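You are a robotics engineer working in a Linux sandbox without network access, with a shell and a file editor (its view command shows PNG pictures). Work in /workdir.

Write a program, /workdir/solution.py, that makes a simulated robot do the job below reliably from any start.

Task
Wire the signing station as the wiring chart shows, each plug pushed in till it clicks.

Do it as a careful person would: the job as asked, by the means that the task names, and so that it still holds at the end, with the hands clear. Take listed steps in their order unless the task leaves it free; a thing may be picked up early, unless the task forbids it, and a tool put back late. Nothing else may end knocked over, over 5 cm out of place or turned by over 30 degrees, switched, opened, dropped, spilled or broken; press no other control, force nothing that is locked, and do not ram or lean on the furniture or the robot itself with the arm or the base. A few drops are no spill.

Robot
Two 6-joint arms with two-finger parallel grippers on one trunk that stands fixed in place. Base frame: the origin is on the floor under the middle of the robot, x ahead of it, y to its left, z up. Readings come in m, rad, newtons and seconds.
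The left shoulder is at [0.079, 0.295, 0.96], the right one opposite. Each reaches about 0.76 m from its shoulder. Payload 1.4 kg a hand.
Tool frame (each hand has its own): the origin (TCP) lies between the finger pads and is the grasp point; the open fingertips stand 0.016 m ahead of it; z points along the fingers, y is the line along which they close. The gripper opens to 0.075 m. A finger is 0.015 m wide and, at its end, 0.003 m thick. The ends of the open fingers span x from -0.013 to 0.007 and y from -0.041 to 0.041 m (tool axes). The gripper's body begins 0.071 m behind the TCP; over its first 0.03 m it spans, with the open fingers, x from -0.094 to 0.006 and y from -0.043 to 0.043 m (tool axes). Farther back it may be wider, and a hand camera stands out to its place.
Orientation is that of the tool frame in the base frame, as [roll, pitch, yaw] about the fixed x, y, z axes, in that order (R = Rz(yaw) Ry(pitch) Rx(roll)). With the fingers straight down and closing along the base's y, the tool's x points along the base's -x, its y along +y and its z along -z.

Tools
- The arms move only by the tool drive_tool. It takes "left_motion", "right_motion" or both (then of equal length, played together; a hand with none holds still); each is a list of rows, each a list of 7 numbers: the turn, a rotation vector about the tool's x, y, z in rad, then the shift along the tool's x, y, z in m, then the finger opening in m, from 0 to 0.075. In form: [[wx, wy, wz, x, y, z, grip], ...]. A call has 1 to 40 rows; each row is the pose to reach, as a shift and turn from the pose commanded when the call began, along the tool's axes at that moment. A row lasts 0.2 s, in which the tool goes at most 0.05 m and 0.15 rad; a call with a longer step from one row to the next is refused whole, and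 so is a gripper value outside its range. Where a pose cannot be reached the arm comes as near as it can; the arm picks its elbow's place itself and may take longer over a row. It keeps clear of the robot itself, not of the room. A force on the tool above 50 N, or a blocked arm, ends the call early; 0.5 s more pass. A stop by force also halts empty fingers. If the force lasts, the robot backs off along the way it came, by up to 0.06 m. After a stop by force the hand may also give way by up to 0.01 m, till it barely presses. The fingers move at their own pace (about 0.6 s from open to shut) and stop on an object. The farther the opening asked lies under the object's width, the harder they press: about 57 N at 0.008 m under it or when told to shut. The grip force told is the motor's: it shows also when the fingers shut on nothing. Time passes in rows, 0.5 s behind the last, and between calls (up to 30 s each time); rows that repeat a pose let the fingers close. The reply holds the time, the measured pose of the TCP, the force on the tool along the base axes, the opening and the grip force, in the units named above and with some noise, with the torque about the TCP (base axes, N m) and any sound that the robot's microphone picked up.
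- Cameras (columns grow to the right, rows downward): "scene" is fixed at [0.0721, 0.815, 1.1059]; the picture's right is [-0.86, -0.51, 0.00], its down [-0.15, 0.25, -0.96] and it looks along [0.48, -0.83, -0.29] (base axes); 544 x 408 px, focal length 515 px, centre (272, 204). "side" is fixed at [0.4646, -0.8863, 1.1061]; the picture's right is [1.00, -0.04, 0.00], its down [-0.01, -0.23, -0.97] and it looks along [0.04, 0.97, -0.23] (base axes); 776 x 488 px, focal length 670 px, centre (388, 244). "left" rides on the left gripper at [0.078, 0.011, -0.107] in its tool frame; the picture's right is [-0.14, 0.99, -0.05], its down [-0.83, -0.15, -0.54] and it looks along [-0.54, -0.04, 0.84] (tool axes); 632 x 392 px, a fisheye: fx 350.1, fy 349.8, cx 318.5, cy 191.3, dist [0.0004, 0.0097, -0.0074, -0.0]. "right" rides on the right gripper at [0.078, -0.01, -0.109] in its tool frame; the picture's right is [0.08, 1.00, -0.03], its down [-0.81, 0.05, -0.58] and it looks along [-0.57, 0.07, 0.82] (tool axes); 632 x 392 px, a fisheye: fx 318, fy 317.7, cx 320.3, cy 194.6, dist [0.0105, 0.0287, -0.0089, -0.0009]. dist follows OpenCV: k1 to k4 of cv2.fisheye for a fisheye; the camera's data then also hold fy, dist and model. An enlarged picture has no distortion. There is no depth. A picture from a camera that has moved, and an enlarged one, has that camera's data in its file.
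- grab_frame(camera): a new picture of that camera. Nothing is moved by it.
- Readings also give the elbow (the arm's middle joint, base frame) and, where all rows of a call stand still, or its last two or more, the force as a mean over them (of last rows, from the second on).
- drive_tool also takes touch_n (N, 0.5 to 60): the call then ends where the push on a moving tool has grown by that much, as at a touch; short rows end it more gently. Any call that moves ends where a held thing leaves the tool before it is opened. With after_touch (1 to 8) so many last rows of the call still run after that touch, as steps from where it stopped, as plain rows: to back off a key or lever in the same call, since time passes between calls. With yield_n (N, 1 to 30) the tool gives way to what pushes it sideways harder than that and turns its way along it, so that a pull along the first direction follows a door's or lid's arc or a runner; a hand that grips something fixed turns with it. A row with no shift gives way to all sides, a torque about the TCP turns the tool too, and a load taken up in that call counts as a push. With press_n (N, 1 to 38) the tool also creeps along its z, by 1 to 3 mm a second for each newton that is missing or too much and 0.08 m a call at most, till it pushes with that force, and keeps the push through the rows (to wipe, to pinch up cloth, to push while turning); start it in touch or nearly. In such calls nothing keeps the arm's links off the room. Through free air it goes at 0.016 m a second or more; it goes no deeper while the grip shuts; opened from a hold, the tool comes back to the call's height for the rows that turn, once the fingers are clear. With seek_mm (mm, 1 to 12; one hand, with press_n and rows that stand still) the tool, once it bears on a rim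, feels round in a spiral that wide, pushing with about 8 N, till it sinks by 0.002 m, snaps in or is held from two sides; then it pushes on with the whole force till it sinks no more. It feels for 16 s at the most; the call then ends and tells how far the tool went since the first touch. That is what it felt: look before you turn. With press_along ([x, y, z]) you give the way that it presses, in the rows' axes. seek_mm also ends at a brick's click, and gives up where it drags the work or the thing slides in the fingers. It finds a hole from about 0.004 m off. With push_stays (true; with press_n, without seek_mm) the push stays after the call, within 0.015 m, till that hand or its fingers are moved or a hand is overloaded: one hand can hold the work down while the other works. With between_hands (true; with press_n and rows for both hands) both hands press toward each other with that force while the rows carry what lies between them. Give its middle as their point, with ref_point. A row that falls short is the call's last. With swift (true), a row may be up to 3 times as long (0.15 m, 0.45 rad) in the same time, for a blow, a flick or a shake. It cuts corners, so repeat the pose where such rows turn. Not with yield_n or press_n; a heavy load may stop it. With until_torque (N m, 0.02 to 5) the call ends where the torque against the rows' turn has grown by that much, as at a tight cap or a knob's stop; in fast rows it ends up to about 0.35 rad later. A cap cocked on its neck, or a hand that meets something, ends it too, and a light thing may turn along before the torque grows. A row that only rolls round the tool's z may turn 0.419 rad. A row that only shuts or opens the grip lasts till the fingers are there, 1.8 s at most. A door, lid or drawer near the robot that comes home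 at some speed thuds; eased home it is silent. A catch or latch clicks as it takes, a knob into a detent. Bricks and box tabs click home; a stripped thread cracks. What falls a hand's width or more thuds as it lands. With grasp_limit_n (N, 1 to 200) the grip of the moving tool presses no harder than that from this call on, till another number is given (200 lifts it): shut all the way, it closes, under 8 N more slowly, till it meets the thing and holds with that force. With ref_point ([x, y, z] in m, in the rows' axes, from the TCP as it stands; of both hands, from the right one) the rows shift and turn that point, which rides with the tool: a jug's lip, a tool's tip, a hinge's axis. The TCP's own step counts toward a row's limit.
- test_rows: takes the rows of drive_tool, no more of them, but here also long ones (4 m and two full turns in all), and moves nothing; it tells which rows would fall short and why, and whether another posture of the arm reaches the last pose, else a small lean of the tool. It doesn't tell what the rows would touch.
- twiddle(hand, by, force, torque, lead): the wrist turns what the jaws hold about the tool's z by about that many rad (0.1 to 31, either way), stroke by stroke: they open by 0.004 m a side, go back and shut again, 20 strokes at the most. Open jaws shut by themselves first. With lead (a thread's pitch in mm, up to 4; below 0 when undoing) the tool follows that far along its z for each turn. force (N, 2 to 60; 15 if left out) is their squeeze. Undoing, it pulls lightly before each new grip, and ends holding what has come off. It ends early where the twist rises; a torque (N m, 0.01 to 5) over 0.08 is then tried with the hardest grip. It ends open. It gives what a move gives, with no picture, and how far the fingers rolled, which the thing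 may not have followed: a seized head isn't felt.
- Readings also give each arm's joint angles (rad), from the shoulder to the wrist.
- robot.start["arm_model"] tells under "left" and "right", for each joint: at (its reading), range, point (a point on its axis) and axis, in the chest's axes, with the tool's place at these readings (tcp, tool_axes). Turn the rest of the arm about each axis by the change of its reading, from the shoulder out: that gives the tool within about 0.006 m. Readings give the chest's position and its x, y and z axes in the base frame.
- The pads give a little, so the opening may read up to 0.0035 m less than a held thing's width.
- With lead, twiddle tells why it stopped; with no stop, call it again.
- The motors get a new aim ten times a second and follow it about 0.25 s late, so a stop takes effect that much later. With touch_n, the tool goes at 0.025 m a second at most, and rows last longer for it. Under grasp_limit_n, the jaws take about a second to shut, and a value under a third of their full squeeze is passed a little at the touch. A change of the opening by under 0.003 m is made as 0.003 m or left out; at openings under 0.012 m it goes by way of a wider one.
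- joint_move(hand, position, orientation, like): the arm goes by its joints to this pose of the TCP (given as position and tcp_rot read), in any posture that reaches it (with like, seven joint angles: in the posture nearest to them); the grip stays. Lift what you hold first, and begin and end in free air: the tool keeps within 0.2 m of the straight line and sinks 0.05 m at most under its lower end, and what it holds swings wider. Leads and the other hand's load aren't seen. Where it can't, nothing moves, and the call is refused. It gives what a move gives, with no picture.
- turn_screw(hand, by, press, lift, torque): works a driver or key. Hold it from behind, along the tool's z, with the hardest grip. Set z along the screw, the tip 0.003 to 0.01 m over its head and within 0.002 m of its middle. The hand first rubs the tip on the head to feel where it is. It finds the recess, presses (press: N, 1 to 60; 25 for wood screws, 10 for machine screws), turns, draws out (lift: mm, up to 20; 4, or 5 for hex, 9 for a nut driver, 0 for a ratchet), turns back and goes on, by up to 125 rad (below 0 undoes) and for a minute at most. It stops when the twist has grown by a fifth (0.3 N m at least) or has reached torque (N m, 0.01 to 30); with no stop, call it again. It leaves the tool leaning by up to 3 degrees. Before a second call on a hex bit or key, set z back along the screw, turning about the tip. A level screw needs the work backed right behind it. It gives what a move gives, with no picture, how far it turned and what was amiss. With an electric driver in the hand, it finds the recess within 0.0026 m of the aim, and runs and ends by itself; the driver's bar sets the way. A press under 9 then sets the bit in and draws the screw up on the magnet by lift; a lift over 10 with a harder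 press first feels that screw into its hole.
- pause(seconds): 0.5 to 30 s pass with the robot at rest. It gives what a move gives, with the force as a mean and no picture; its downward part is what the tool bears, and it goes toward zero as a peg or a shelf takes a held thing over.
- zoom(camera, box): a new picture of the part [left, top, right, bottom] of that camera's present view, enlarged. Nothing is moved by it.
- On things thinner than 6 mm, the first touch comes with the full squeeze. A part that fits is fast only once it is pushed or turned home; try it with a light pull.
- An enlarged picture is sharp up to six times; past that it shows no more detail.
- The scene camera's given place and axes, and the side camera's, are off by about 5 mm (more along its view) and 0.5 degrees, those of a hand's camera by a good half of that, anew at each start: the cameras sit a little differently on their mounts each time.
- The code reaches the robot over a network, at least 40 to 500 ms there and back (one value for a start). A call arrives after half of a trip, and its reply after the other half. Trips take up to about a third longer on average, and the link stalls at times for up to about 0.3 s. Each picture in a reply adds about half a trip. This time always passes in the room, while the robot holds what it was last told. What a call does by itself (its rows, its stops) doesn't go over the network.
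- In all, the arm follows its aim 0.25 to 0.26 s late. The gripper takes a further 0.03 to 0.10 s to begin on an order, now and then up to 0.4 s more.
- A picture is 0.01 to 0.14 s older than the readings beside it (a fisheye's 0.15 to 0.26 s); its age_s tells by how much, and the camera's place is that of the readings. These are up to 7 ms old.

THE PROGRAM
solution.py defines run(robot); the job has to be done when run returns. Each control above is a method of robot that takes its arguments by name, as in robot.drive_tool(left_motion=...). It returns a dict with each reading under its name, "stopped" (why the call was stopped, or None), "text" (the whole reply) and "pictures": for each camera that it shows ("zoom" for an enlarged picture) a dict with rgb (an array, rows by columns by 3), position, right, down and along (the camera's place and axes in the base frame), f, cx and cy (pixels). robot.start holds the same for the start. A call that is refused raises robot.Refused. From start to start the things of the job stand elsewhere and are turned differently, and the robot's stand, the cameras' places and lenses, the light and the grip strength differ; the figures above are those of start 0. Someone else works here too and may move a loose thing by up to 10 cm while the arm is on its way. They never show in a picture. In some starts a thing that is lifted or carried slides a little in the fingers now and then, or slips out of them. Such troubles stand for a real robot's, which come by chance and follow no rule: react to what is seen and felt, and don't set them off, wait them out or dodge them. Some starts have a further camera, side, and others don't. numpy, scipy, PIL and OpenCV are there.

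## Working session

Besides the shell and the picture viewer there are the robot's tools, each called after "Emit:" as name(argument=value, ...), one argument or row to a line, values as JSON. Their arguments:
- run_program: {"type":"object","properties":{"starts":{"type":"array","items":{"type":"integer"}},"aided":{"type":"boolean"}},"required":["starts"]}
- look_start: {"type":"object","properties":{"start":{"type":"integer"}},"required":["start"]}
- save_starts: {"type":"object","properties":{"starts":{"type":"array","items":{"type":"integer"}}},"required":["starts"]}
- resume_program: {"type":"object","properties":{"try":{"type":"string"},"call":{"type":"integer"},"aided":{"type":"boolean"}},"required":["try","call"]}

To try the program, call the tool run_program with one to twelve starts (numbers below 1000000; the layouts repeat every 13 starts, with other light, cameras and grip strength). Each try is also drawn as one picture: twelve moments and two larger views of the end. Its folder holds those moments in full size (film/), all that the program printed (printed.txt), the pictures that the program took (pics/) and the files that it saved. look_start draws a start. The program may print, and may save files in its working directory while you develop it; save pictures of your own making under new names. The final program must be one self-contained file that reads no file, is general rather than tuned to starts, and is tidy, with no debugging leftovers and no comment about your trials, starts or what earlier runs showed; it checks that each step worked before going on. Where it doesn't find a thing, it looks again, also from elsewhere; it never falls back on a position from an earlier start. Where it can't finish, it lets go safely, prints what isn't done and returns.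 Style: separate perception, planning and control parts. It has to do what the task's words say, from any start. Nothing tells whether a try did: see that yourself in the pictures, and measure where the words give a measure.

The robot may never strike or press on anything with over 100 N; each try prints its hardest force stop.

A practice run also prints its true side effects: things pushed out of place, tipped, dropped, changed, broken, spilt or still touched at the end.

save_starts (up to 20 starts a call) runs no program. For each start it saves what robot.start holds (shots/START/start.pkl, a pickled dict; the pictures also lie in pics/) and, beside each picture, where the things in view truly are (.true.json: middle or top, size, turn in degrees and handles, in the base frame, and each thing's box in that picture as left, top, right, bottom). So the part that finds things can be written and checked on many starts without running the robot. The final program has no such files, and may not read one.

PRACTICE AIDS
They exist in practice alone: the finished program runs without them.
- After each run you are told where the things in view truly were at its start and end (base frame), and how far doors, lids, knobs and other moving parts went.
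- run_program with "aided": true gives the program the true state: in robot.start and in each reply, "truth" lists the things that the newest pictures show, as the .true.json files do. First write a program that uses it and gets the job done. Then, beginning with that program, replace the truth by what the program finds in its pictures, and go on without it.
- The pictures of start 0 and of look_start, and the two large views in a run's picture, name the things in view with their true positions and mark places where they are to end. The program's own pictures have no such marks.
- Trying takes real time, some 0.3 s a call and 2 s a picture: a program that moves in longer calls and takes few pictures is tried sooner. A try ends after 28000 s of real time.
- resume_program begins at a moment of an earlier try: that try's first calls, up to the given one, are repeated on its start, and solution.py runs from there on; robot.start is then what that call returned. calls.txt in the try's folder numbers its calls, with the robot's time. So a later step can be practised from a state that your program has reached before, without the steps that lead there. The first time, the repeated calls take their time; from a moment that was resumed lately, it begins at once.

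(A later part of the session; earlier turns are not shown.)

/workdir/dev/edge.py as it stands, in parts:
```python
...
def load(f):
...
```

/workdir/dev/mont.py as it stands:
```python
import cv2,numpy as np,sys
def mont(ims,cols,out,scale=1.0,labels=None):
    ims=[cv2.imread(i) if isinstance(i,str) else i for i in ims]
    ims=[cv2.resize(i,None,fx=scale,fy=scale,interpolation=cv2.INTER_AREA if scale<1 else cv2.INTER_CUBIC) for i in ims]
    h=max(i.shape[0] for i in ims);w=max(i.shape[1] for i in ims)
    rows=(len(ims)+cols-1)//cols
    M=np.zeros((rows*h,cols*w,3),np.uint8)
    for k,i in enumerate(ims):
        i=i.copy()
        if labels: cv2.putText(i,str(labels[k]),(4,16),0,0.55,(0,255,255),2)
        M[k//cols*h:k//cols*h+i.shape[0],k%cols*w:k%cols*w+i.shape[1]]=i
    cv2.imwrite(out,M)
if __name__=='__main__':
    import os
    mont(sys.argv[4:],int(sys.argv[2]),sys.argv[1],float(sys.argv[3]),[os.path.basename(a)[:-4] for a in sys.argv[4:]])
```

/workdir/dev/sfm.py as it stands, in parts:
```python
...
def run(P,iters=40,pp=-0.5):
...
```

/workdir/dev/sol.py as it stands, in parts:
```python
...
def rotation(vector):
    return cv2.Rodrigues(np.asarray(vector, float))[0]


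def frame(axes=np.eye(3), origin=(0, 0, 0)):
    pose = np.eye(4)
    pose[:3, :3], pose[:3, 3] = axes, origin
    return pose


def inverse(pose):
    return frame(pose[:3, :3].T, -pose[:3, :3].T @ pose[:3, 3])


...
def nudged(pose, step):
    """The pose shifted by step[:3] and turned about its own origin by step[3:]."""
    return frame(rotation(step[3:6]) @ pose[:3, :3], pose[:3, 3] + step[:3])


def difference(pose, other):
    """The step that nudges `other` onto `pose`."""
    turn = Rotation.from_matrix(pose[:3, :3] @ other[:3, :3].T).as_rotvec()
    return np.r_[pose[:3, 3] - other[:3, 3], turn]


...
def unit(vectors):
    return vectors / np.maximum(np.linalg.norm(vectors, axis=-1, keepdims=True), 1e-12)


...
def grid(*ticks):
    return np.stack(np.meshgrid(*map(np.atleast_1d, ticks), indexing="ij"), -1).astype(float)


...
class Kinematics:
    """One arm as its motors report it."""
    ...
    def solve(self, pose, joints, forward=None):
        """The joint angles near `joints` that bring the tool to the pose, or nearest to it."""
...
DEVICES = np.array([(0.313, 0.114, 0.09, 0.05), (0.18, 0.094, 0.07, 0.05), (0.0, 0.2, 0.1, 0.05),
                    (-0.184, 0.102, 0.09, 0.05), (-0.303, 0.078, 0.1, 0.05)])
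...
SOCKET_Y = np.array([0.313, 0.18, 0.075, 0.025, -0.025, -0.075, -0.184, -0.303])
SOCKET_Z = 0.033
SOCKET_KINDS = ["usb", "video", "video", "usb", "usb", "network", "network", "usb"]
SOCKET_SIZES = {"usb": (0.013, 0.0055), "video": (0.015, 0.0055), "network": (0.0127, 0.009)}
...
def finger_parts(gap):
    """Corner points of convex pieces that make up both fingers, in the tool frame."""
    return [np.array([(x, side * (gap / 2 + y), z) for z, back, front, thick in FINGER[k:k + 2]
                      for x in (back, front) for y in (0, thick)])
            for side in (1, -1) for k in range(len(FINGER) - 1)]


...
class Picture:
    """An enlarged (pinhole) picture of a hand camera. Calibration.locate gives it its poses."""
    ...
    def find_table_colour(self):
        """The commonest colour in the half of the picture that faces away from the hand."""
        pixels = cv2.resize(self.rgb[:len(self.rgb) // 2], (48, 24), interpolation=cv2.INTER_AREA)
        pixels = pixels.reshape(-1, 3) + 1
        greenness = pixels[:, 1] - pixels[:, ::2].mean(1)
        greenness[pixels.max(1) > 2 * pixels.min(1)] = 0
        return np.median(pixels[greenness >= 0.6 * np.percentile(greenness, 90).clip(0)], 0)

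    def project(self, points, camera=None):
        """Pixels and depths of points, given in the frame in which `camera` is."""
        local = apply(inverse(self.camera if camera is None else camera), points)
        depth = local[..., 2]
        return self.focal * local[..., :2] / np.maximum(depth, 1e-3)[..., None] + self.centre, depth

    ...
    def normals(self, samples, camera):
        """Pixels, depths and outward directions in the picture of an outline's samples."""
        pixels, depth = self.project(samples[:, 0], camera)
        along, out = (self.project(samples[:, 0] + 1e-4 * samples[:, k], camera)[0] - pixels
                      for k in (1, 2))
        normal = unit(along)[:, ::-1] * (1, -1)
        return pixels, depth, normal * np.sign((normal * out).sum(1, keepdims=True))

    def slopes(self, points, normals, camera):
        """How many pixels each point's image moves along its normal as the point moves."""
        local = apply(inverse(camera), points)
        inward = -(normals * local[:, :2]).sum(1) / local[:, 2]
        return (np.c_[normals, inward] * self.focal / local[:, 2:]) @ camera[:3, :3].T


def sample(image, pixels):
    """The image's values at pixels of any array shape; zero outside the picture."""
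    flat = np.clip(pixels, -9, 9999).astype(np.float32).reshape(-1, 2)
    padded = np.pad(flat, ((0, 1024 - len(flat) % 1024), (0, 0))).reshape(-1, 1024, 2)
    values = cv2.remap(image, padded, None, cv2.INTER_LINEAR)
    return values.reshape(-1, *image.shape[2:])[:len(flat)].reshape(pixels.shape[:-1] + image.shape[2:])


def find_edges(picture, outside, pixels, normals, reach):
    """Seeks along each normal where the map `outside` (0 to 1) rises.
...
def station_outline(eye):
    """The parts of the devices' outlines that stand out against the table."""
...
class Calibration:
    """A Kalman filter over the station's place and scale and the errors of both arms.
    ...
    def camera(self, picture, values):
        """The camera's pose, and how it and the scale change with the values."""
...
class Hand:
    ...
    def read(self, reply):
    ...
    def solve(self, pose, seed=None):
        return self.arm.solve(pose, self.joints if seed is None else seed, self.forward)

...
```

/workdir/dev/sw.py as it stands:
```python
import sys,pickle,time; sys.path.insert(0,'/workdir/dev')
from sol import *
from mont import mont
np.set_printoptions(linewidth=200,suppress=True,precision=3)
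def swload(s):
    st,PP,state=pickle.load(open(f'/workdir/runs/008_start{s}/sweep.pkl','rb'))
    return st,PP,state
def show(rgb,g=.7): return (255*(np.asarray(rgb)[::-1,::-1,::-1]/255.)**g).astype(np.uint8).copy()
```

View /workdir/v/a.png

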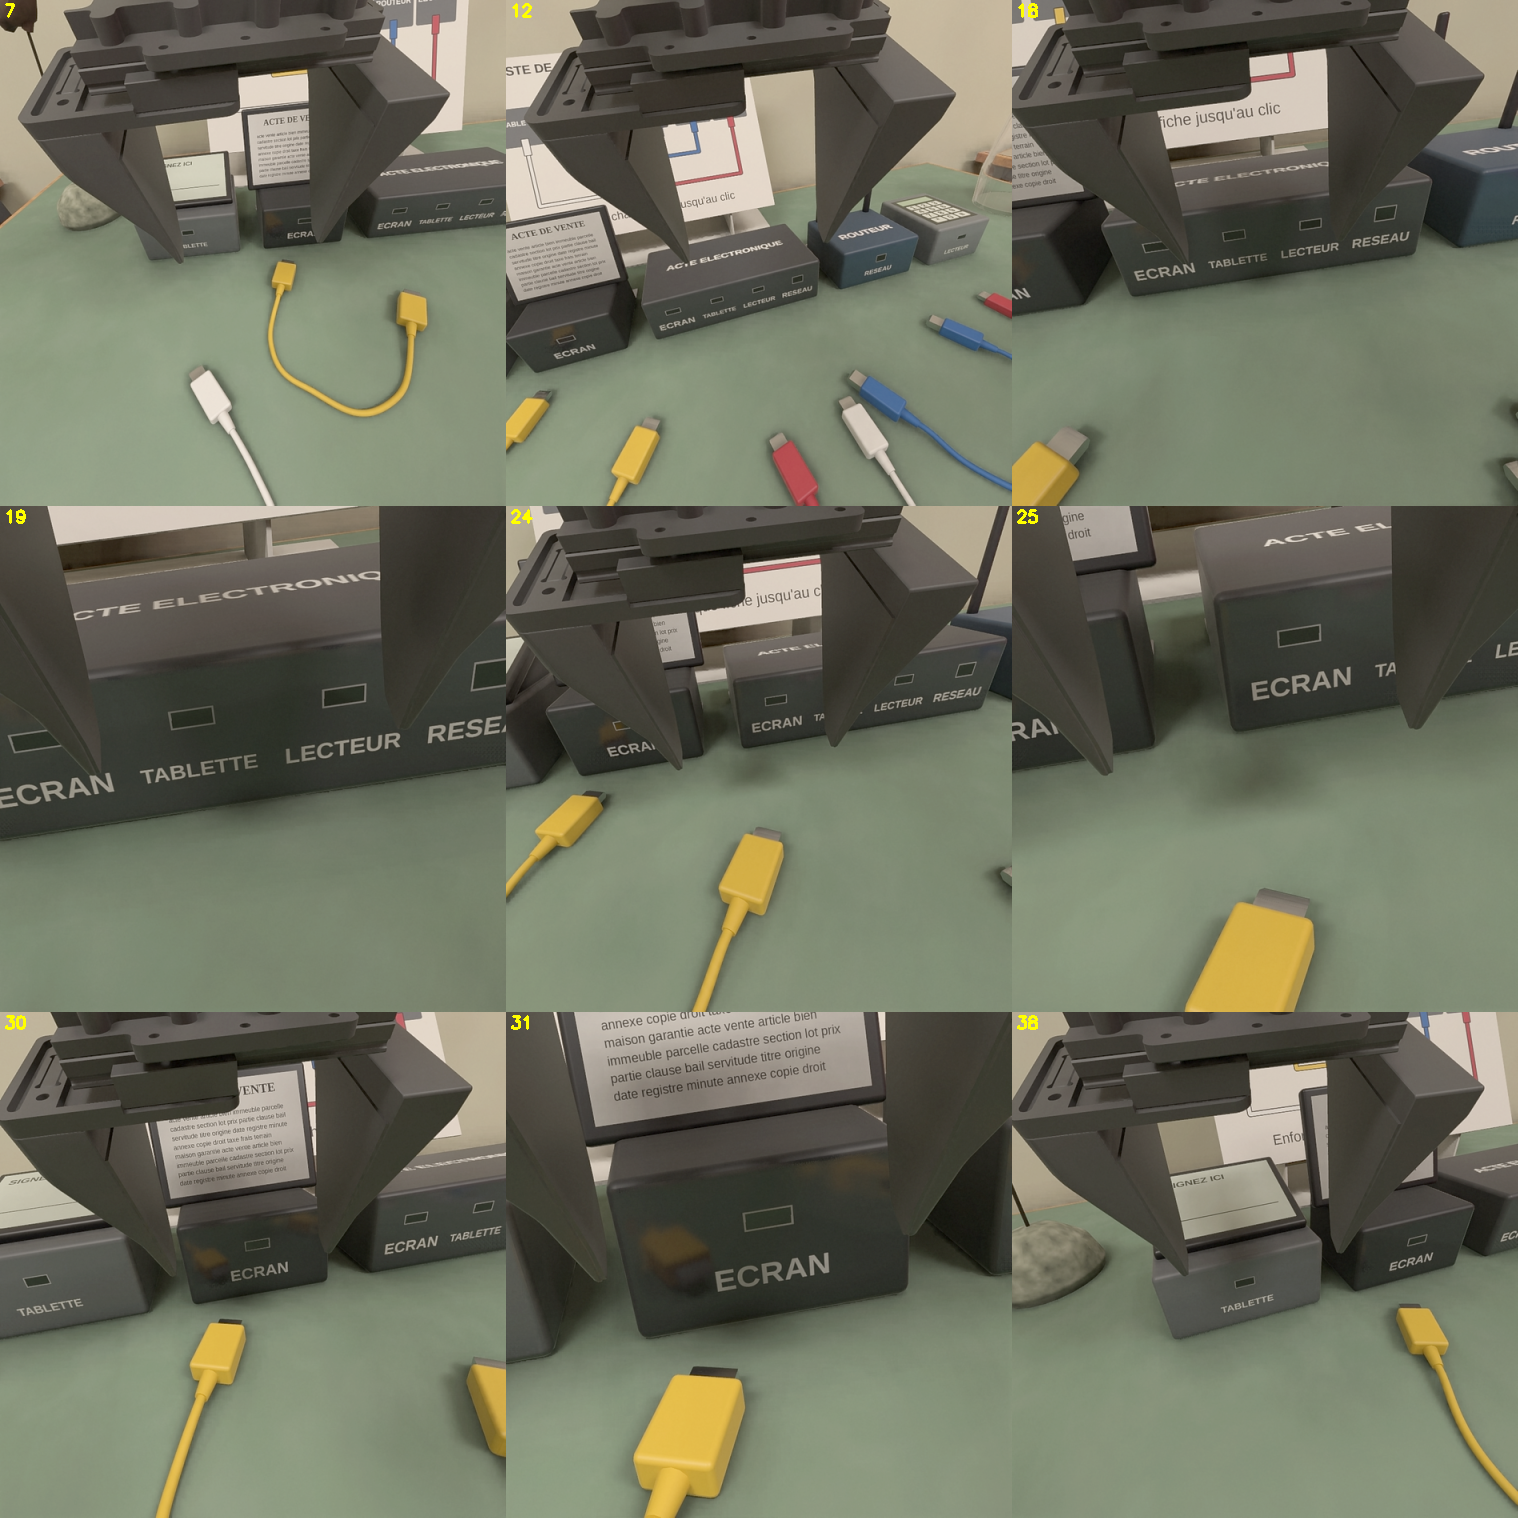

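```bash
cd /workdir && export OMP_NUM_THREADS=1 OPENBLAS_NUM_THREADS=1 && cat > dev/sfm2.py <<'E'
import sys; sys.path.insert(0,'dev')
from sw import *
import sfm
s=int(sys.argv[1])
st,PP,state=swload(s);P=[]
for i,p in enumerate(PP):
    if p['tag'] in('f',): continue
    pic=Picture(p['data'],p['side'],p['joints'],p['gap'],p['mount'])
    P.append(dict(pic=p['data'],clear=pic.room-0.02*p['data']['f'],fit=(p['cam'][:3,3].copy(),p['cam'][:3,:3].copy()),i=i))
t=time.time();X,ob=sfm.run(P);print(time.time()-t,[e['n'] for e in P])
pickle.dump(({e['i']:(frame(e['fit'][1],e['fit'][0]),e['n']) for e in P},X,ob),open(f'v/ba{s}.pkl','wb'))
E
(python3 dev/sfm2.py 0 > v/o0.txt 2>&1 &  python3 dev/sfm2.py 2 > v/o2.txt 2>&1; wait; python3 dev/sfm2.py 11 > v/o11.txt 2>&1); cat v/o0.txt v/o2.txt v/o11.txt
```

```text
/workdir/dev/sfm.py:18: RuntimeWarning: invalid value encountered in divide
  n=np.cross(t,ra);er=np.abs((n*rb).sum(1))/np.linalg.norm(n,axis=1)/np.linalg.norm(rb,axis=1);ok=ok[er<.08]
tracks 904 obs 4210 median 0.3278069788724033
19.568337202072144 [46, 41, 56, 31, 86, 23, 112, 91, 60, 44, 111, 81, 33, 22, 12, 10, 15, 21, 23, 20, 10, 13, 15, 7, 36, 26, 9, 8, 12, 9, 73, 36, 6, 11, 20, 6, 41, 8, 8, 8, 38, 57, 102, 87, 77, 70, 73, 66, 13, 27, 26, 26, 116, 63, 16, 11, 80, 58, 21, 13, 35, 15, 27, 8, 14, 10, 46, 25, 18, 9, 7, 9, 14, 10, 9, 13]
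/workdir/dev/sfm.py:18: RuntimeWarning: invalid value encountered in divide
  n=np.cross(t,ra);er=np.abs((n*rb).sum(1))/np.linalg.norm(n,axis=1)/np.linalg.norm(rb,axis=1);ok=ok[er<.08]
tracks 1168 obs 5567 median 0.3003428426082428
28.571439266204834 [35, 70, 41, 79, 112, 55, 153, 138, 130, 126, 184, 157, 119, 61, 28, 23, 78, 47, 65, 37, 57, 29, 52, 12, 74, 32, 45, 12, 38, 12, 123, 54, 37, 6, 18, 7, 20, 10, 6, 9, 27, 36, 104, 105, 65, 49, 67, 46, 46, 18, 24, 9, 42, 49, 96, 53, 33, 31, 34, 19, 40, 25, 15, 12, 48, 30, 52, 43, 13, 12, 5, 4, 4, 4, 1, 0]
tracks 994 obs 4853 median 0.26853540001746984
19.704678297042847 [126, 56, 189, 67, 107, 26, 162, 130, 78, 87, 204, 145, 55, 20, 40, 5, 61, 12, 35, 27, 48, 22, 17, 12, 42, 33, 18, 12, 28, 11, 62, 48, 26, 8, 11, 5, 11, 5, 14, 9, 73, 37, 103, 94, 77, 47, 59, 49, 40, 26, 20, 7, 39, 13, 115, 25, 33, 7, 35, 5, 29, 13, 15, 15, 25, 16, 51, 19, 12, 9, 16, 6, 32, 24, 5, 4]
```

```bash
cd /workdir && export OMP_NUM_THREADS=1 OPENBLAS_NUM_THREADS=1 && python3 - <<'E'
import sys; sys.path.insert(0,'dev')
from sw import *
ims=[]
for s in (0,2,11):
    st,PP,state=swload(s)
    S=frame(rotation(state[3]*Z),state[:3])
    for i,box in ((19,None),(31,None),(39,None),(67,None),(75,None)):
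        p=PP[i];pic=Picture(p['data'],p['side'],p['joints'],p['gap'],p['mount']);pic.camera=inverse(S)@p['cam']
        u,d=pic.project(np.c_[0*SOCKET_Y,SOCKET_Y,0*SOCKET_Y+SOCKET_Z]*state[4])
        k=np.argmin(np.linalg.norm(u-316,axis=1));c=np.clip(u[k],80,552).astype(int)
        ims.append(show(p['data']['rgb'][c[1]-60:c[1]+60,c[0]-70:c[0]+70]))
mont(ims,5,'v/a.png',2.5)
E
```

```text
(no output)
```

View /workdir/v/a.png

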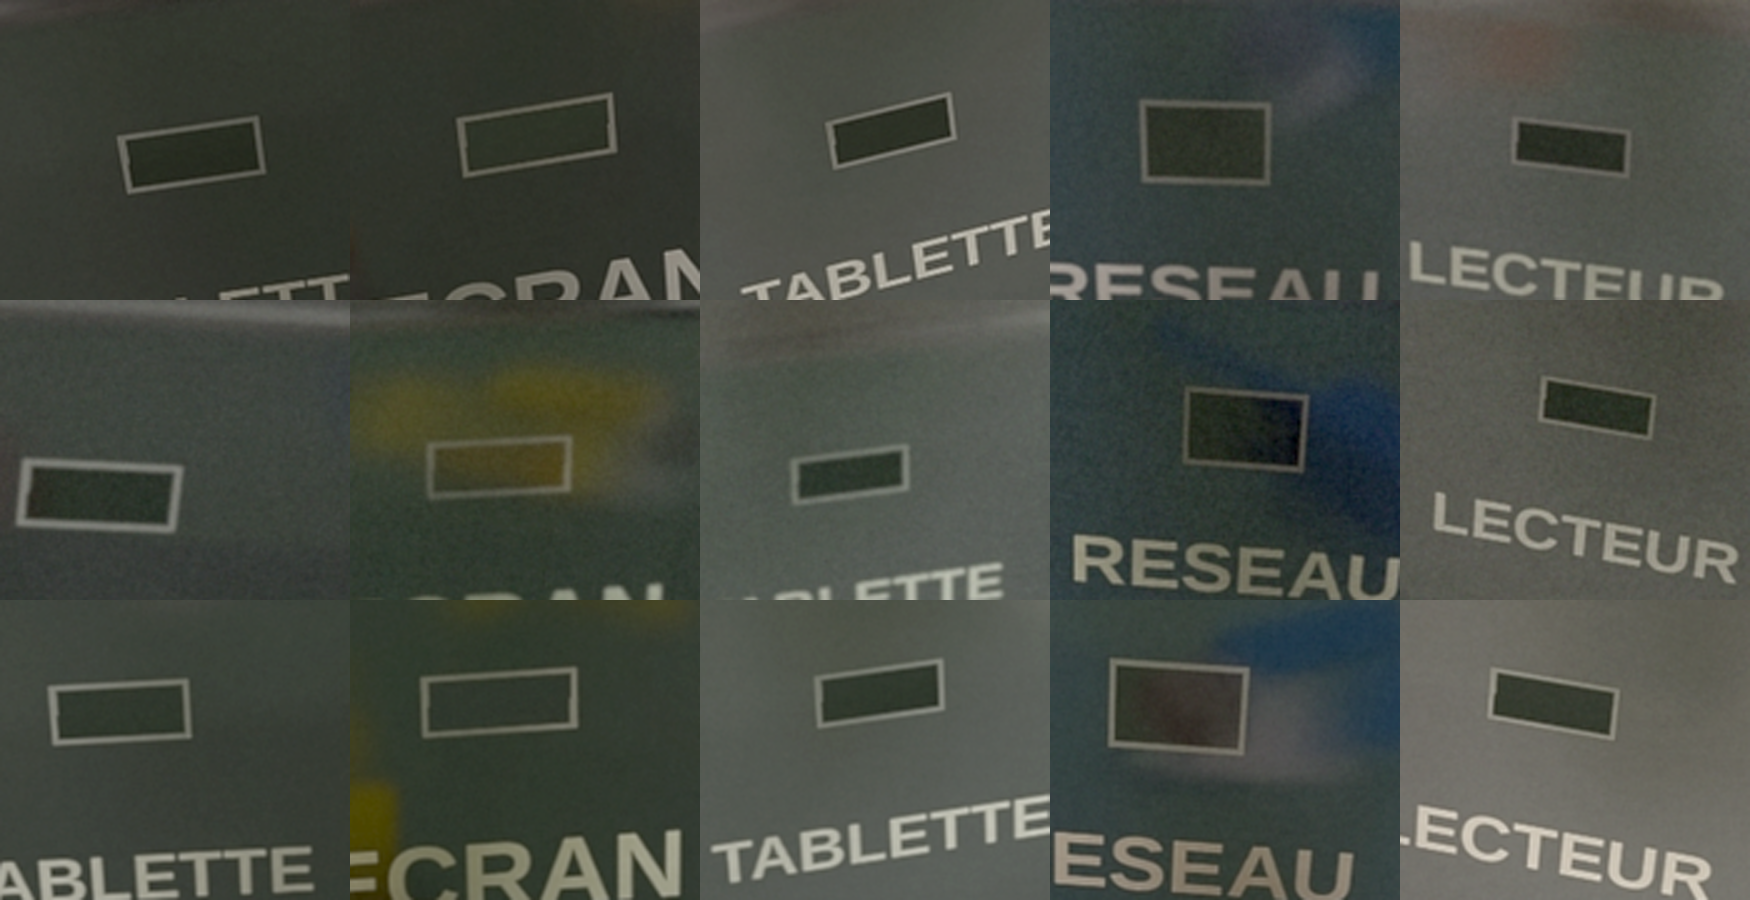

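```bash
cd /workdir && export OMP_NUM_THREADS=1 OPENBLAS_NUM_THREADS=1 && cat > dev/ba3.py <<'E'
import sys; sys.path.insert(0,'dev')
from sw import *
import sol
import scipy.sparse as sp, scipy.sparse.linalg as spl
s=int(sys.argv[1]);sc={0:1.027,2:.98,11:1.08}[s]
st,PP,state=swload(s);S=frame(rotation(state[3]*Z),state[:3])
K={a:Kinematics(st,a) for a in ('left','right')}
P=[]
for i,p in enumerate(PP):
    if p['tag']=='f': continue
    pic=Picture(p['data'],p['side'],p['joints'],p['gap'],p['mount']);pic.camera=inverse(S)@p['cam'];pic.tag=p['tag'];pic.i=i;pic.aim=p['aim']
    pic.grey=np.log(pic.rgb.mean(2)+8);del pic.balanced
    P.append(pic)
# geometry vector: devices (yc,w,h,x)*5 ; sockets (y,z,w,h,x)*8 ; radius
G=np.r_[np.c_[DEVICES[:,0]*1.01,DEVICES[:,1]*sc,DEVICES[:,3]*sc,np.zeros(5)].ravel(),
  np.c_[np.where(abs(SOCKET_Y)<.1,sc,1.01)*SOCKET_Y,np.full(8,.033*sc),(np.array([SOCKET_SIZES[k] for k in SOCKET_KINDS])+[.001,.0005])*sc,np.zeros(8)].ravel(),.003]
G0=G.copy()
def boxes(): return [(np.array([x,y-w/2,0]),np.array([d,y+w/2,h])) for (y,w,h,x),d in zip(G[:20].reshape(5,4),DEVICES[:,2])]
sol.device_boxes=boxes
def rim(k):
    y,z,w,h,x=G[20+5*k:25+5*k];o=[]
    for sg in (-1,1):
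        o+=[((x,y+a*w,z+sg*h/2),Y,sg*Z) for a in np.linspace(-.36,.36,5)]
        o+=[((x,y+sg*w/2,z+a*h),Z,sg*Y) for a in np.linspace(-.22,.22,3)]
    return np.array(o)
def coarse(p,k,reach):
    y,z,w,h,x=G[20+5*k:25+5*k];cell=.00025;half=np.array([w,h])/2;mid=np.array([x,y,z])
    rad=np.round((half+.002)/cell).astype(int);m=int(reach/cell)
    face=grid(0,*(np.arange(-r,r+1)*cell for r in rad+m))[0];u,d=p.project(face+mid)
    if d.min()<.05 or p.focal/d.mean()*unit(mid-p.camera[:3,3])[0]<1100: return
    if sample(p.room,p.project(rim(k)[:,0])[0]).min()<.015*p.focal: return
    g=sample(p.grey,u);g=cv2.morphologyEx(g,cv2.MORPH_TOPHAT,np.ones((9,9)))
    b=(np.abs(face[m:-m,m:-m,1:])-half).max(2);T=np.exp(-(b/.0006)**2).astype(np.float32)
    r=cv2.matchTemplate(g,T,cv2.TM_CCOEFF_NORMED);i,j=np.unravel_index(r.argmax(),r.shape)
    if r.max()<.55: return
    return np.r_[0,i-m,j-m]*cell
def ridge(p,smp):
    u,d,n=p.normals(smp,p.camera);steps=np.arange(-6,6.01,.25);a=n[:,::-1]*(1,-1);wd=.0008*p.focal/d.mean()
    v=sample(p.grey,u[:,None,None]+steps[:,None,None]*n[:,None,None]+np.linspace(-wd,wd,5)[:,None]*a[:,None,None]).mean(2)
    v=-ndimage.gaussian_filter1d(np.exp(v*2.2),4.5,axis=1,order=2);b=(v*np.exp(-(steps/4)**4)).argmax(1).clip(1,len(steps)-2);r=np.arange(len(b))
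    A,B,C=v[r,b-1],v[r,b],v[r,b+1];o=steps[b]+.125*(A-C)/np.minimum(A-2*B+C,-1e-9)
    return u+n*o[:,None],n
def measure(p,reach):
    smp=station_outline(p.camera[:3,3]);u,d,n=p.normals(smp,p.camera);ok=(d>.05)&(sample(p.room,u)>.02*p.focal)
    smp,u,d,n=smp[ok],u[ok],d[ok],n[ok];o,f=find_edges(p,p.table,u,n,np.maximum(reach*p.focal/d,2))
    smp,U,n=smp[f],(u+o[:,None]*n)[f],n[f];B=np.zeros((len(smp),3,len(G)));D=G[:20].reshape(5,4)
    for r,(pt,al,out) in enumerate(smp):
        k=np.argmin(abs(pt[1]-D[:,0])-D[:,1]/2);B[r,1,4*k]=1;B[r,1,4*k+1]=(pt[1]-D[k,0])/D[k,1];B[r,2,4*k+2]=pt[2]/D[k,2];B[r,0,4*k+3]=1
        if pt[2]>0: B[r,:,-1]=out-np.sign(out)
    M=[(smp[:,0],U,n,B,np.full(len(U),.7),np.where(smp[:,0,2]>0,1,0))];p.sockets={}
    for k in range(8):
        c=coarse(p,k,max(reach,.002)*1.3)
        if c is None: continue
        r=rim(k);r2=r.copy();r2[:,0]+=c;U,n=ridge(p,r2);B=np.zeros((len(r),3,len(G)));j=20+5*k
        B[:,1,j]=B[:,2,j+1]=B[:,0,j+4]=1;B[:,1,j+2]=(r[:,0,1]-G[j])/G[j+2];B[:,2,j+3]=(r[:,0,2]-G[j+1])/G[j+3];M.append((r[:,0],U,n,B,np.full(len(U),.25),np.full(len(U),2)));p.sockets[k]=U.mean(0)
    p.M=[np.concatenate(a) for a in zip(*M)];p.M[0]=p.M[0]-p.M[3]@G
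C=Calibration(K);C.state=state.copy();nS=len(state);prec=np.linalg.inv(C.spread);st0=Calibration(K).state
# poses shared between near/zoom pairs
own=np.cumsum([p.tag!='zoom' for p in P])-1;n=own[-1]+1;cams=[[p for p,o in zip(P,own) if o==k][0].camera for k in range(n)]
N=6*n+len(G)+nS;gi=6*n+np.arange(len(G));si=6*n+len(G)+np.arange(nS)
for k in K:
    j=C.slots[k][17:20];prec[j,j]=1/.004**2
for it,reach in enumerate([.007,.007,.005,.004,.003,.002,.002,.0015,.0015]):
    sol.DEVICE_RADIUS=G[-1]
    for p,o in zip(P,own): p.camera=cams[o];measure(p,reach)
    for inner in range(3):
        H=np.zeros((N,N));g=np.zeros(N);allr=[];kr=[]
        for p,o in zip(P,own):
            p.camera=cam=cams[o];X0,U,nn,B,sg,ty=p.M;pt=X0+B@G;u,d=p.project(pt);r=((U-u)*nn).sum(1);sl=p.slopes(pt,nn,cam)
            J=np.c_[-sl,np.cross(sl,pt-cam[:3,3]),np.einsum('ni,nij->nj',sl,B)];w=sg**-2/(1+(r/np.maximum(2*sg,(reach-.0015)*p.focal/d/2))**2)**2
            ix=np.r_[6*o+np.arange(6),gi];H[np.ix_(ix,ix)]+=J.T@(w[:,None]*J);g[ix]+=J.T@(w*r);allr.append(np.c_[r,ty,r/np.linalg.norm(sl,axis=1),0*r+p.focal,nn])
            if p.tag!='zoom':
                sl_=C.slots[p.side];pose,ch=C.camera(p,np.r_[C.state[sl_],np.zeros(6)]);e=difference(pose,cam);Jp=ch[:6,-6:]
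                W=np.linalg.inv(Jp@np.diag(np.full(6,.004**2))@Jp.T);J=np.c_[np.eye(6),-ch[:6,:-6]];ix=np.r_[6*o+np.arange(6),si[sl_]]
                H[np.ix_(ix,ix)]+=J.T@W@J;g[ix]+=J.T@W@e;kr.append(-np.linalg.solve(Jp,e))
        H[np.ix_(si,si)]+=prec;g[si]-=prec@(C.state-st0);pw=np.full(len(G),1e4);pw[[8,11]]=1e14;H[gi,gi]+=pw;g[gi]-=pw*(G-G0)
        v=np.linalg.solve(H,g);cams=[nudged(c,v[6*k:6*k+6]) for k,c in enumerate(cams)];G+=v[gi];C.state+=v[si]
    A=np.concatenate(allr)
print('res px',[(int((A[:,1]==t).sum()),np.median(abs(A[A[:,1]==t,0])).round(2)) for t in range(3)])
sd=np.sqrt(np.diag(np.linalg.inv(H)))
print('dev y w h x\n',(G[:20].reshape(5,4).T*1e3).round(1),'\nsock y z w h x\n',(G[20:60].reshape(8,5).T*1e3).round(2),'r',G[-1]*1e3,'sd y0',sd[gi[0]]*1e3)
print('kin res rms mrad',np.std(kr,0)*1e3);print(C.state[:5]);print(C.state[5:].reshape(2,-1)*1e3)
pickle.dump(([(p.i,p.side,p.tag,p.joints,p.aim,cams[o],len(p.sockets),len(p.M[0])) for p,o in zip(P,own)],G,C.state,kr,A),open(f'v/ba3_{s}.pkl','wb'))
E
(python3 dev/ba3.py 0 > v/o0.txt 2>&1 &  python3 dev/ba3.py 2 > v/o2.txt 2>&1; wait; python3 dev/ba3.py 11 > v/o11.txt 2>&1); cat v/o0.txt v/o2.txt v/o11.txt
```

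```text
res px [(4362, np.float64(0.14)), (916, np.float64(0.16)), (1520, np.float64(0.08))]
dev y w h x
 [[ 315.4  180.1    0.  -185.3 -308.4]
 [ 116.2   96.3  202.8  106.    82.3]
 [  56.6   59.4   57.7   57.7   56.5]
 [  -0.3   -1.7    0.    -0.9   -0.5]] 
sock y z w h x
 [[ 315.5   180.3    72.93   24.44  -24.02  -72.49 -185.22 -308.54]
 [  36.23   36.49   36.65   36.71   36.69   36.73   36.63   36.6 ]
 [  13.65   15.45   15.45   13.56   13.55   13.3    13.36   13.74]
 [   6.3     6.15    6.18    6.21    6.2     9.63    9.68    6.45]
 [   1.17    0.28    0.33    0.29    0.32    0.3     0.36    0.54]] r 4.454307351687052 sd y0 1.0353817773823641
kin res rms mrad [2.278 1.724 1.431 1.948 1.764 1.933]
[0.558 0.102 0.736 0.204 1.02 ]
[[ 18.649   8.775   1.641 -11.915  43.557 -43.333   1.298   8.979   6.182   3.225   5.506   4.089  -0.329  -1.33    1.693   5.271   0.617   0.8  ]
 [  8.628  -2.959  13.445 -26.949  11.162 -13.545   4.604   9.115  -3.779  -4.038  14.515   7.42   -0.288   2.366  -4.831  -4.276  -4.417  -0.385]]
res px [(5414, np.float64(0.18)), (1332, np.float64(0.17)), (1744, np.float64(0.08))]
dev y w h x
 [[ 315.4  180.6    0.  -185.7 -309.1]
 [ 111.2   92.5  195.7  102.1   78.6]
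 [  54.8   57.9   56.2   56.3   55.5]
 [  -1.5   -1.7    0.    -2.1   -2.5]] 
sock y z w h x
 [[ 315.45  180.67   70.11   23.4   -23.26  -69.93 -185.74 -309.04]
 [  35.57   35.44   35.31   35.36   35.44   35.41   35.55   35.82]
 [  13.06   14.84   14.88   13.05   13.05   12.81   12.83   13.17]
 [   6.08    5.93    5.95    5.94    5.95    9.21    9.26    6.06]
 [  -0.08   -0.57    0.26    0.16    0.05    0.08   -0.35   -0.63]] r 4.925882468725931 sd y0 0.8940129815527162
kin res rms mrad [2.188 1.772 1.54  1.95  2.553 1.893]
[ 0.488 -0.128  0.751 -0.21   1.02 ]
[[ 22.931  11.149  -7.987 -23.578  58.826   0.366   1.023   6.877   0.529  -7.99    0.741   1.814   0.401   0.537  -3.813   8.24   -2.683  -0.091]
 [  4.534  10.23  -10.355  -0.927   1.252  47.766   1.226   9.771   6.112   2.808   3.433   2.298   3.208   1.172  -2.058  -3.275  -3.025   0.711]]
res px [(4960, np.float64(0.16)), (1235, np.float64(0.18)), (1648, np.float64(0.1))]
dev y w h x
 [[ 313.7  179.8    0.  -185.3 -308.4]
 [ 119.6  100.7  211.7  112.7   86.4]
 [  58.9   55.    60.3   57.7   58.2]
 [  -1.1    1.5   -0.     2.5    0.6]] 
sock y z w h x
 [[ 313.88  179.84   76.2    25.41  -25.32  -76.08 -185.22 -308.6 ]
 [  38.63   38.48   38.48   38.54   38.55   38.55   38.28   38.8 ]
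 [  14.1    16.13   16.19   14.19   14.2    13.92   14.     14.33]
 [   6.43    6.39    6.45    6.48    6.46   10.04   10.14    6.62]
 [  -0.9     0.12   -0.04   -0.09   -0.07    0.02    0.68   -0.29]] r 2.9945807524519674 sd y0 1.1006201106321554
kin res rms mrad [2.096 2.11  1.766 2.734 2.677 2.208]
[0.477 0.136 0.734 0.169 1.02 ]
[[ 13.338  -1.273  13.83  -50.696  26.181  31.708  -4.499   2.243   5.441   3.699  14.035  -7.099   2.749   0.392  -4.125   3.538  -6.602  -0.625]
 [ 16.704   2.013  10.797 -47.816  32.495 -19.328  -1.211  17.019   7.259   3.988  -1.153  -1.792  -3.876   1.053  -0.91   -6.457   3.376  -0.313]]
```

```bash
cd /workdir && export OMP_NUM_THREADS=1 OPENBLAS_NUM_THREADS=1 && python3 - <<'E'
import re
t=open('dev/ba3.py').read()
t=t.replace("pw[[8,11]]=1e14;H[gi,gi]+=pw;g[gi]-=pw*(G-G0)","""pw[[8,3,7,11,15,19]]=1e14;H[gi,gi]+=pw;g[gi]-=pw*(G-G0)
        for a,b in [(21,21+5*k) for k in range(1,8)]+[(24,24+5*k) for k in range(1,8)]:
            ix=gi[[a,b]];J=np.array([1,-1.]);H[np.ix_(ix,ix)]+=1e12*np.outer(J,J);g[ix]-=1e12*J*(G[a]-G[b])""").replace("DEVICES[:,3]*sc","DEVICES[:,3]*1.1*sc").replace(".033*sc",".0355*sc").replace("<.1,sc,1.01","<.1,sc*.945,1.005")
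open('dev/ba3.py','w').write(t)
E
(python3 dev/ba3.py 0 > v/o0.txt 2>&1 &  python3 dev/ba3.py 2 > v/o2.txt 2>&1; wait; python3 dev/ba3.py 11 > v/o11.txt 2>&1); cat v/o0.txt v/o2.txt v/o11.txt
python3 - <<'E'
import sys; sys.path.insert(0,'dev')
from sw import *
ims=[]
for s in (0,2,11):
    st,PP,state=swload(s);L,G,_,_,_=pickle.load(open(f'v/ba3_{s}.pkl','rb'))
    face=grid(0,np.arange(.39,-.37,-.0004),np.arange(.08,-.02,-.0004))[0].transpose(1,0,2);acc=0;W=0
    for i,side,tag,q,aim,cam,ns,nm in L:
        if ns==0: continue
        p=PP[i];pic=Picture(p['data'],p['side'],p['joints'],p['gap'],p['mount']);u,d=pic.project(face,cam);w=np.clip(sample(pic.room,u)/20-.5,0,1)*(pic.focal/d)**2
        acc=acc+w[...,None]*sample(pic.rgb,u);W=W+w
    im=show(acc/(W[...,None]+1),.6)[::-1,::-1].copy();im[200,::4]=255;im[200-125,::4]=255;im[200-150,::4]=255;ims.append(im)
mont(ims,1,'v/a.png',1)
E
```

```text
res px [(5383, np.float64(0.21)), (1421, np.float64(0.19)), (1520, np.float64(0.08))]
dev y w h x
 [[ 313.7  179.2    0.  -183.8 -304.9]
 [ 115.1   96.1  201.4  105.    80.6]
 [  56.1   58.6   56.9   56.3   55.7]
 [  -0.     0.     0.     0.    -0. ]] 
sock y z w h x
 [[ 313.81  179.26   72.33   24.08  -24.12  -72.26 -183.92 -305.28]
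 [  36.47   36.47   36.47   36.47   36.47   36.47   36.47   36.47]
 [  13.51   15.4    15.38   13.5    13.47   13.2    13.2    13.42]
 [   6.18    6.12    6.14    6.17    6.15    9.55    9.54    6.21]
 [   0.32    0.32    0.32    0.32    0.32    0.32    0.32    0.32]] r 4.137133815306277 sd y0 0.9121144336701352
kin res rms mrad [2.144 1.619 1.395 1.703 2.145 1.517]
[0.558 0.104 0.736 0.202 1.02 ]
[[ 16.407  11.318   2.799 -19.377  41.017 -46.482  -2.959   0.837   0.207   1.127   9.58    1.072  -1.145  -0.956   1.2     1.604   0.626   0.819]
 [ 16.881   0.019   6.596 -27.148  10.02   -9.769  -3.746  -9.376 -19.166 -16.18   18.119   2.787  -1.966   1.904  -1.515  -2.23   -3.799  -0.153]]
res px [(5501, np.float64(0.24)), (1744, np.float64(0.18)), (1744, np.float64(0.09))]
dev y w h x
 [[ 313.8  179.6    0.  -184.4 -307. ]
 [ 110.4   92.4  194.   101.8   78.2]
 [  53.9   56.    55.2   54.5   53.8]
 [  -0.    -0.     0.    -0.    -0. ]] 
sock y z w h x
 [[ 314.01  179.73   69.59   23.18  -23.17  -69.52 -184.58 -307.09]
 [  35.33   35.33   35.33   35.33   35.33   35.33   35.33   35.33]
 [  12.96   14.82   14.78   12.96   12.97   12.71   12.75   13.03]
 [   5.94    5.91    5.91    5.91    5.92    9.16    9.21    5.95]
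 [   0.04    0.04    0.04    0.04    0.04    0.04    0.04    0.04]] r 3.9040852026007733 sd y0 0.8611252784085207
kin res rms mrad [2.251 1.643 1.612 2.072 2.681 1.565]
[ 0.491 -0.13   0.752 -0.215  1.02 ]
[[ 19.327  13.042 -14.893 -24.924  43.739  -9.173  -1.351  -1.936  -5.667 -11.449   5.554   0.962  -2.555  -1.016  -1.36   -4.527  -4.908   0.161]
 [ -1.25    8.086 -11.318  -4.304  -5.761  45.749  -7.184  -0.372   1.824  -3.571   3.874  -5.061   0.979   1.055  -0.474   3.468  -1.953   0.664]]
res px [(5422, np.float64(0.25)), (919, np.float64(0.22)), (1648, np.float64(0.1))]
dev y w h x
 [[ 312.7  179.     0.  -184.  -305.7]
 [ 120.    99.9  211.3  110.4   85.2]
 [  58.3   57.4   60.4   60.5   59. ]
 [  -0.     0.    -0.     0.    -0. ]] 
sock y z w h x
 [[ 312.78  179.15   75.93   25.29  -25.29  -75.89 -184.13 -305.9 ]
 [  38.22   38.22   38.22   38.22   38.22   38.22   38.22   38.22]
 [  14.09   16.04   16.14   14.15   14.16   13.87   13.82   14.18]
 [   6.47    6.4     6.46    6.49    6.47   10.04   10.04    6.53]
 [   0.6     0.6     0.6     0.6     0.6     0.6     0.6     0.6 ]] r 4.261542445478782 sd y0 1.0349748075636804
kin res rms mrad [2.121 1.778 1.686 2.566 2.341 1.657]
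[0.474 0.137 0.733 0.167 1.02 ]
[[ 15.849  -5.616  18.814 -45.636  25.418  31.054  -2.084   1.196   1.59   -2.004  12.402   0.499   1.665   1.056  -1.967   4.951  -2.974  -0.696]
 [ 20.194   0.085  14.458 -48.877  23.432 -18.558  -5.887   2.56   -4.393  -2.484  -7.062  -0.272  -4.321   1.45    1.548   0.453   4.056  -0.258]]
```

View /workdir/v/a.png

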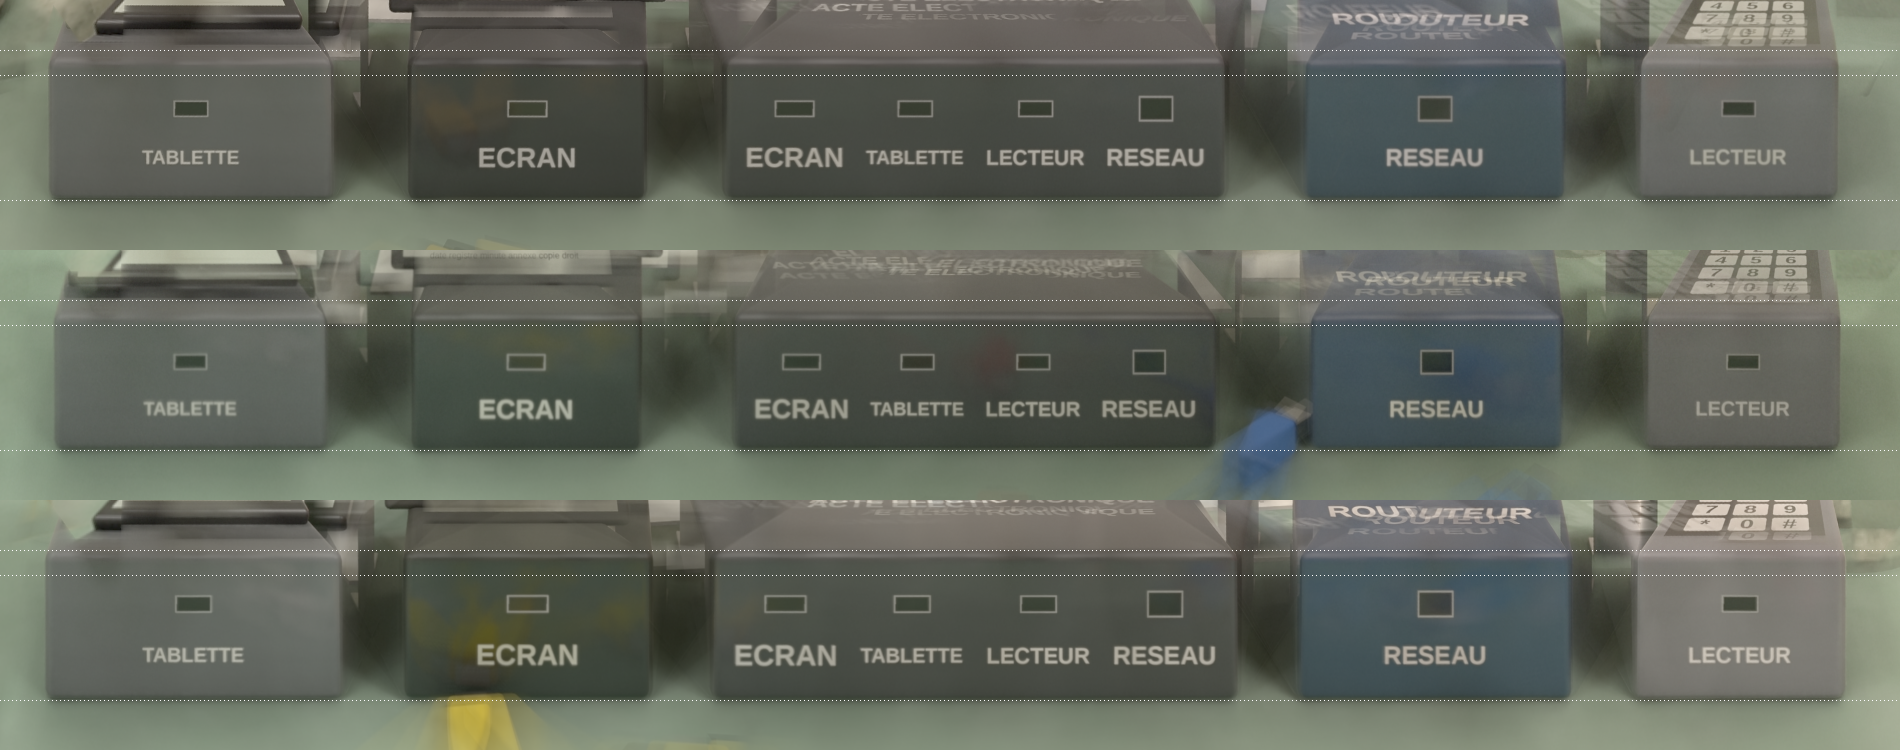

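```bash
cd /workdir && export OMP_NUM_THREADS=1 OPENBLAS_NUM_THREADS=1
python3 - <<'E'
import sys; sys.path.insert(0,'dev')
from sw import *
ims=[]
for s in (0,2,11):
    st,PP,state=swload(s)
    for p in PP[4:6]:
        pic=Picture(p['data'],p['side'],p['joints'],p['gap'],p['mount']);im=show(pic.rgb,.55)[::-1,::-1].copy()
        for part in finger_parts(p['gap']):
            for a in pic.project(part,pic.mount)[0]: cv2.circle(im,tuple(a.round().astype(int)),2,(0,255,255),-1)
        ims.append(im[::-1,::-1][100:480])
mont(ims,3,'v/a.png',1)
E
```

```text
(no output)
```

View /workdir/v/a.png

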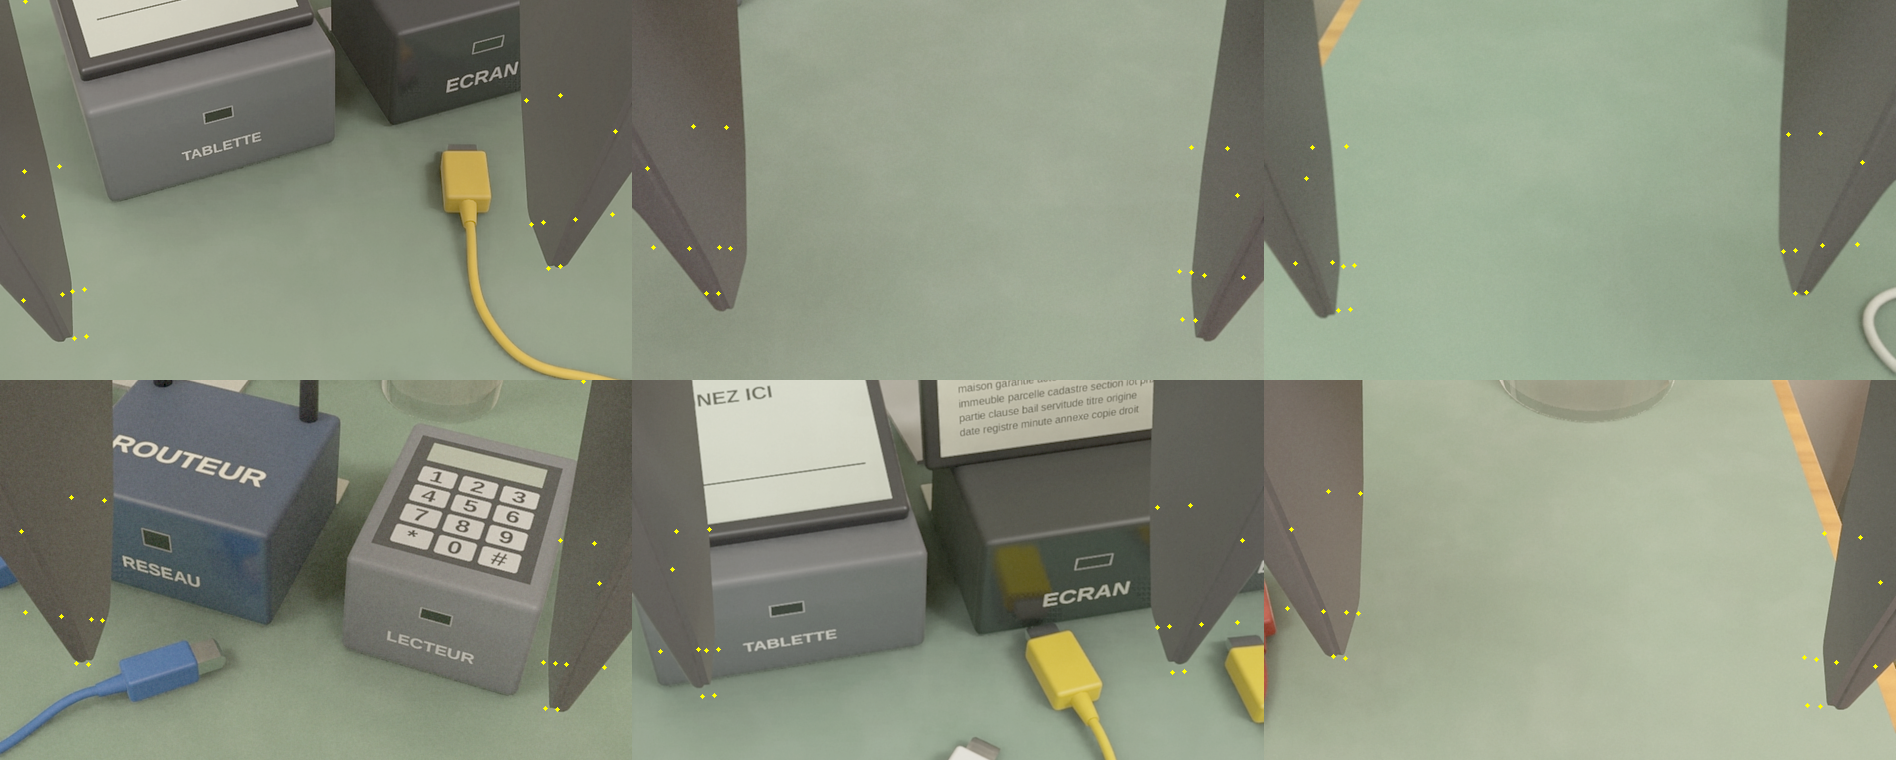

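```bash
cd /workdir && export OMP_NUM_THREADS=1 OPENBLAS_NUM_THREADS=1 && python3 - <<'E'
import sys,json; sys.path.insert(0,'dev')
from sw import *
R={c:[] for c in ('white','yellow','red','blue')};T=[]
for s in range(20):
    st=pickle.load(open(f'shots/{s}/start.pkl','rb'))
    for side in ('left','right'):
        d=st['pictures'][side];rgb=d['rgb'].astype(np.float32)
        class O: pass
        o=O();o.rgb=rgb;tc=Picture.find_table_colour(o);T.append(tc)
        b=rgb*np.float32([.8,1,.8])/tc
        for t in json.load(open(f'shots/{s}/pics/000_{side}.true.json'))['things']:
            if t['name'].endswith('plug'):
                l,tp,r,bt=t['box'];c=t['name'].split()[0]
                if min(l,tp)<2 or r>630: continue
                px=b[tp:bt,l:r].reshape(-1,3);m=px.mean(1)
                key={'white':px.min(1),'yellow':(px[:,0]+px[:,1])/2-px[:,2],'red':px[:,0]-px[:,1],'blue':px[:,2]-px[:,0]}[c]
                v=np.median(px[key>np.percentile(key,80)],0)
                if np.percentile(key,90)>(1 if c=='white' else .3): R[c].append(v)
T=np.array(T);print('table',np.percentile(T[:,1],[0,10,50,90,100]),np.percentile(T[:,0]/T[:,1],[0,10,50,90,100]),np.percentile(T[:,2]/T[:,1],[0,10,50,90,100]))
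for c,v in R.items():
    v=np.array(v);print(c,len(v));print(np.percentile(np.c_[v,v/v.max(1,keepdims=True)],[0,10,50,90,100],axis=0).T)
E
```

```text
Traceback (most recent call last):
  File "<stdin>", line 13, in <module>
KeyError: 'box'
```

```bash
cd /workdir && export OMP_NUM_THREADS=1 OPENBLAS_NUM_THREADS=1 && python3 - <<'E'
import sys,json; sys.path.insert(0,'dev')
from sw import *
LOG=pickle.load(open('runs/006_start0/log.pkl','rb'))
ims=[show(e['pic']['rgb'],.9) for e in LOG if e['kind']=='pic' and e['tag']=='plug' and e['box'] is not None]
print(len(ims));mont(ims[:12],4,'v/a.png',.7)
E
```

```text
12
```

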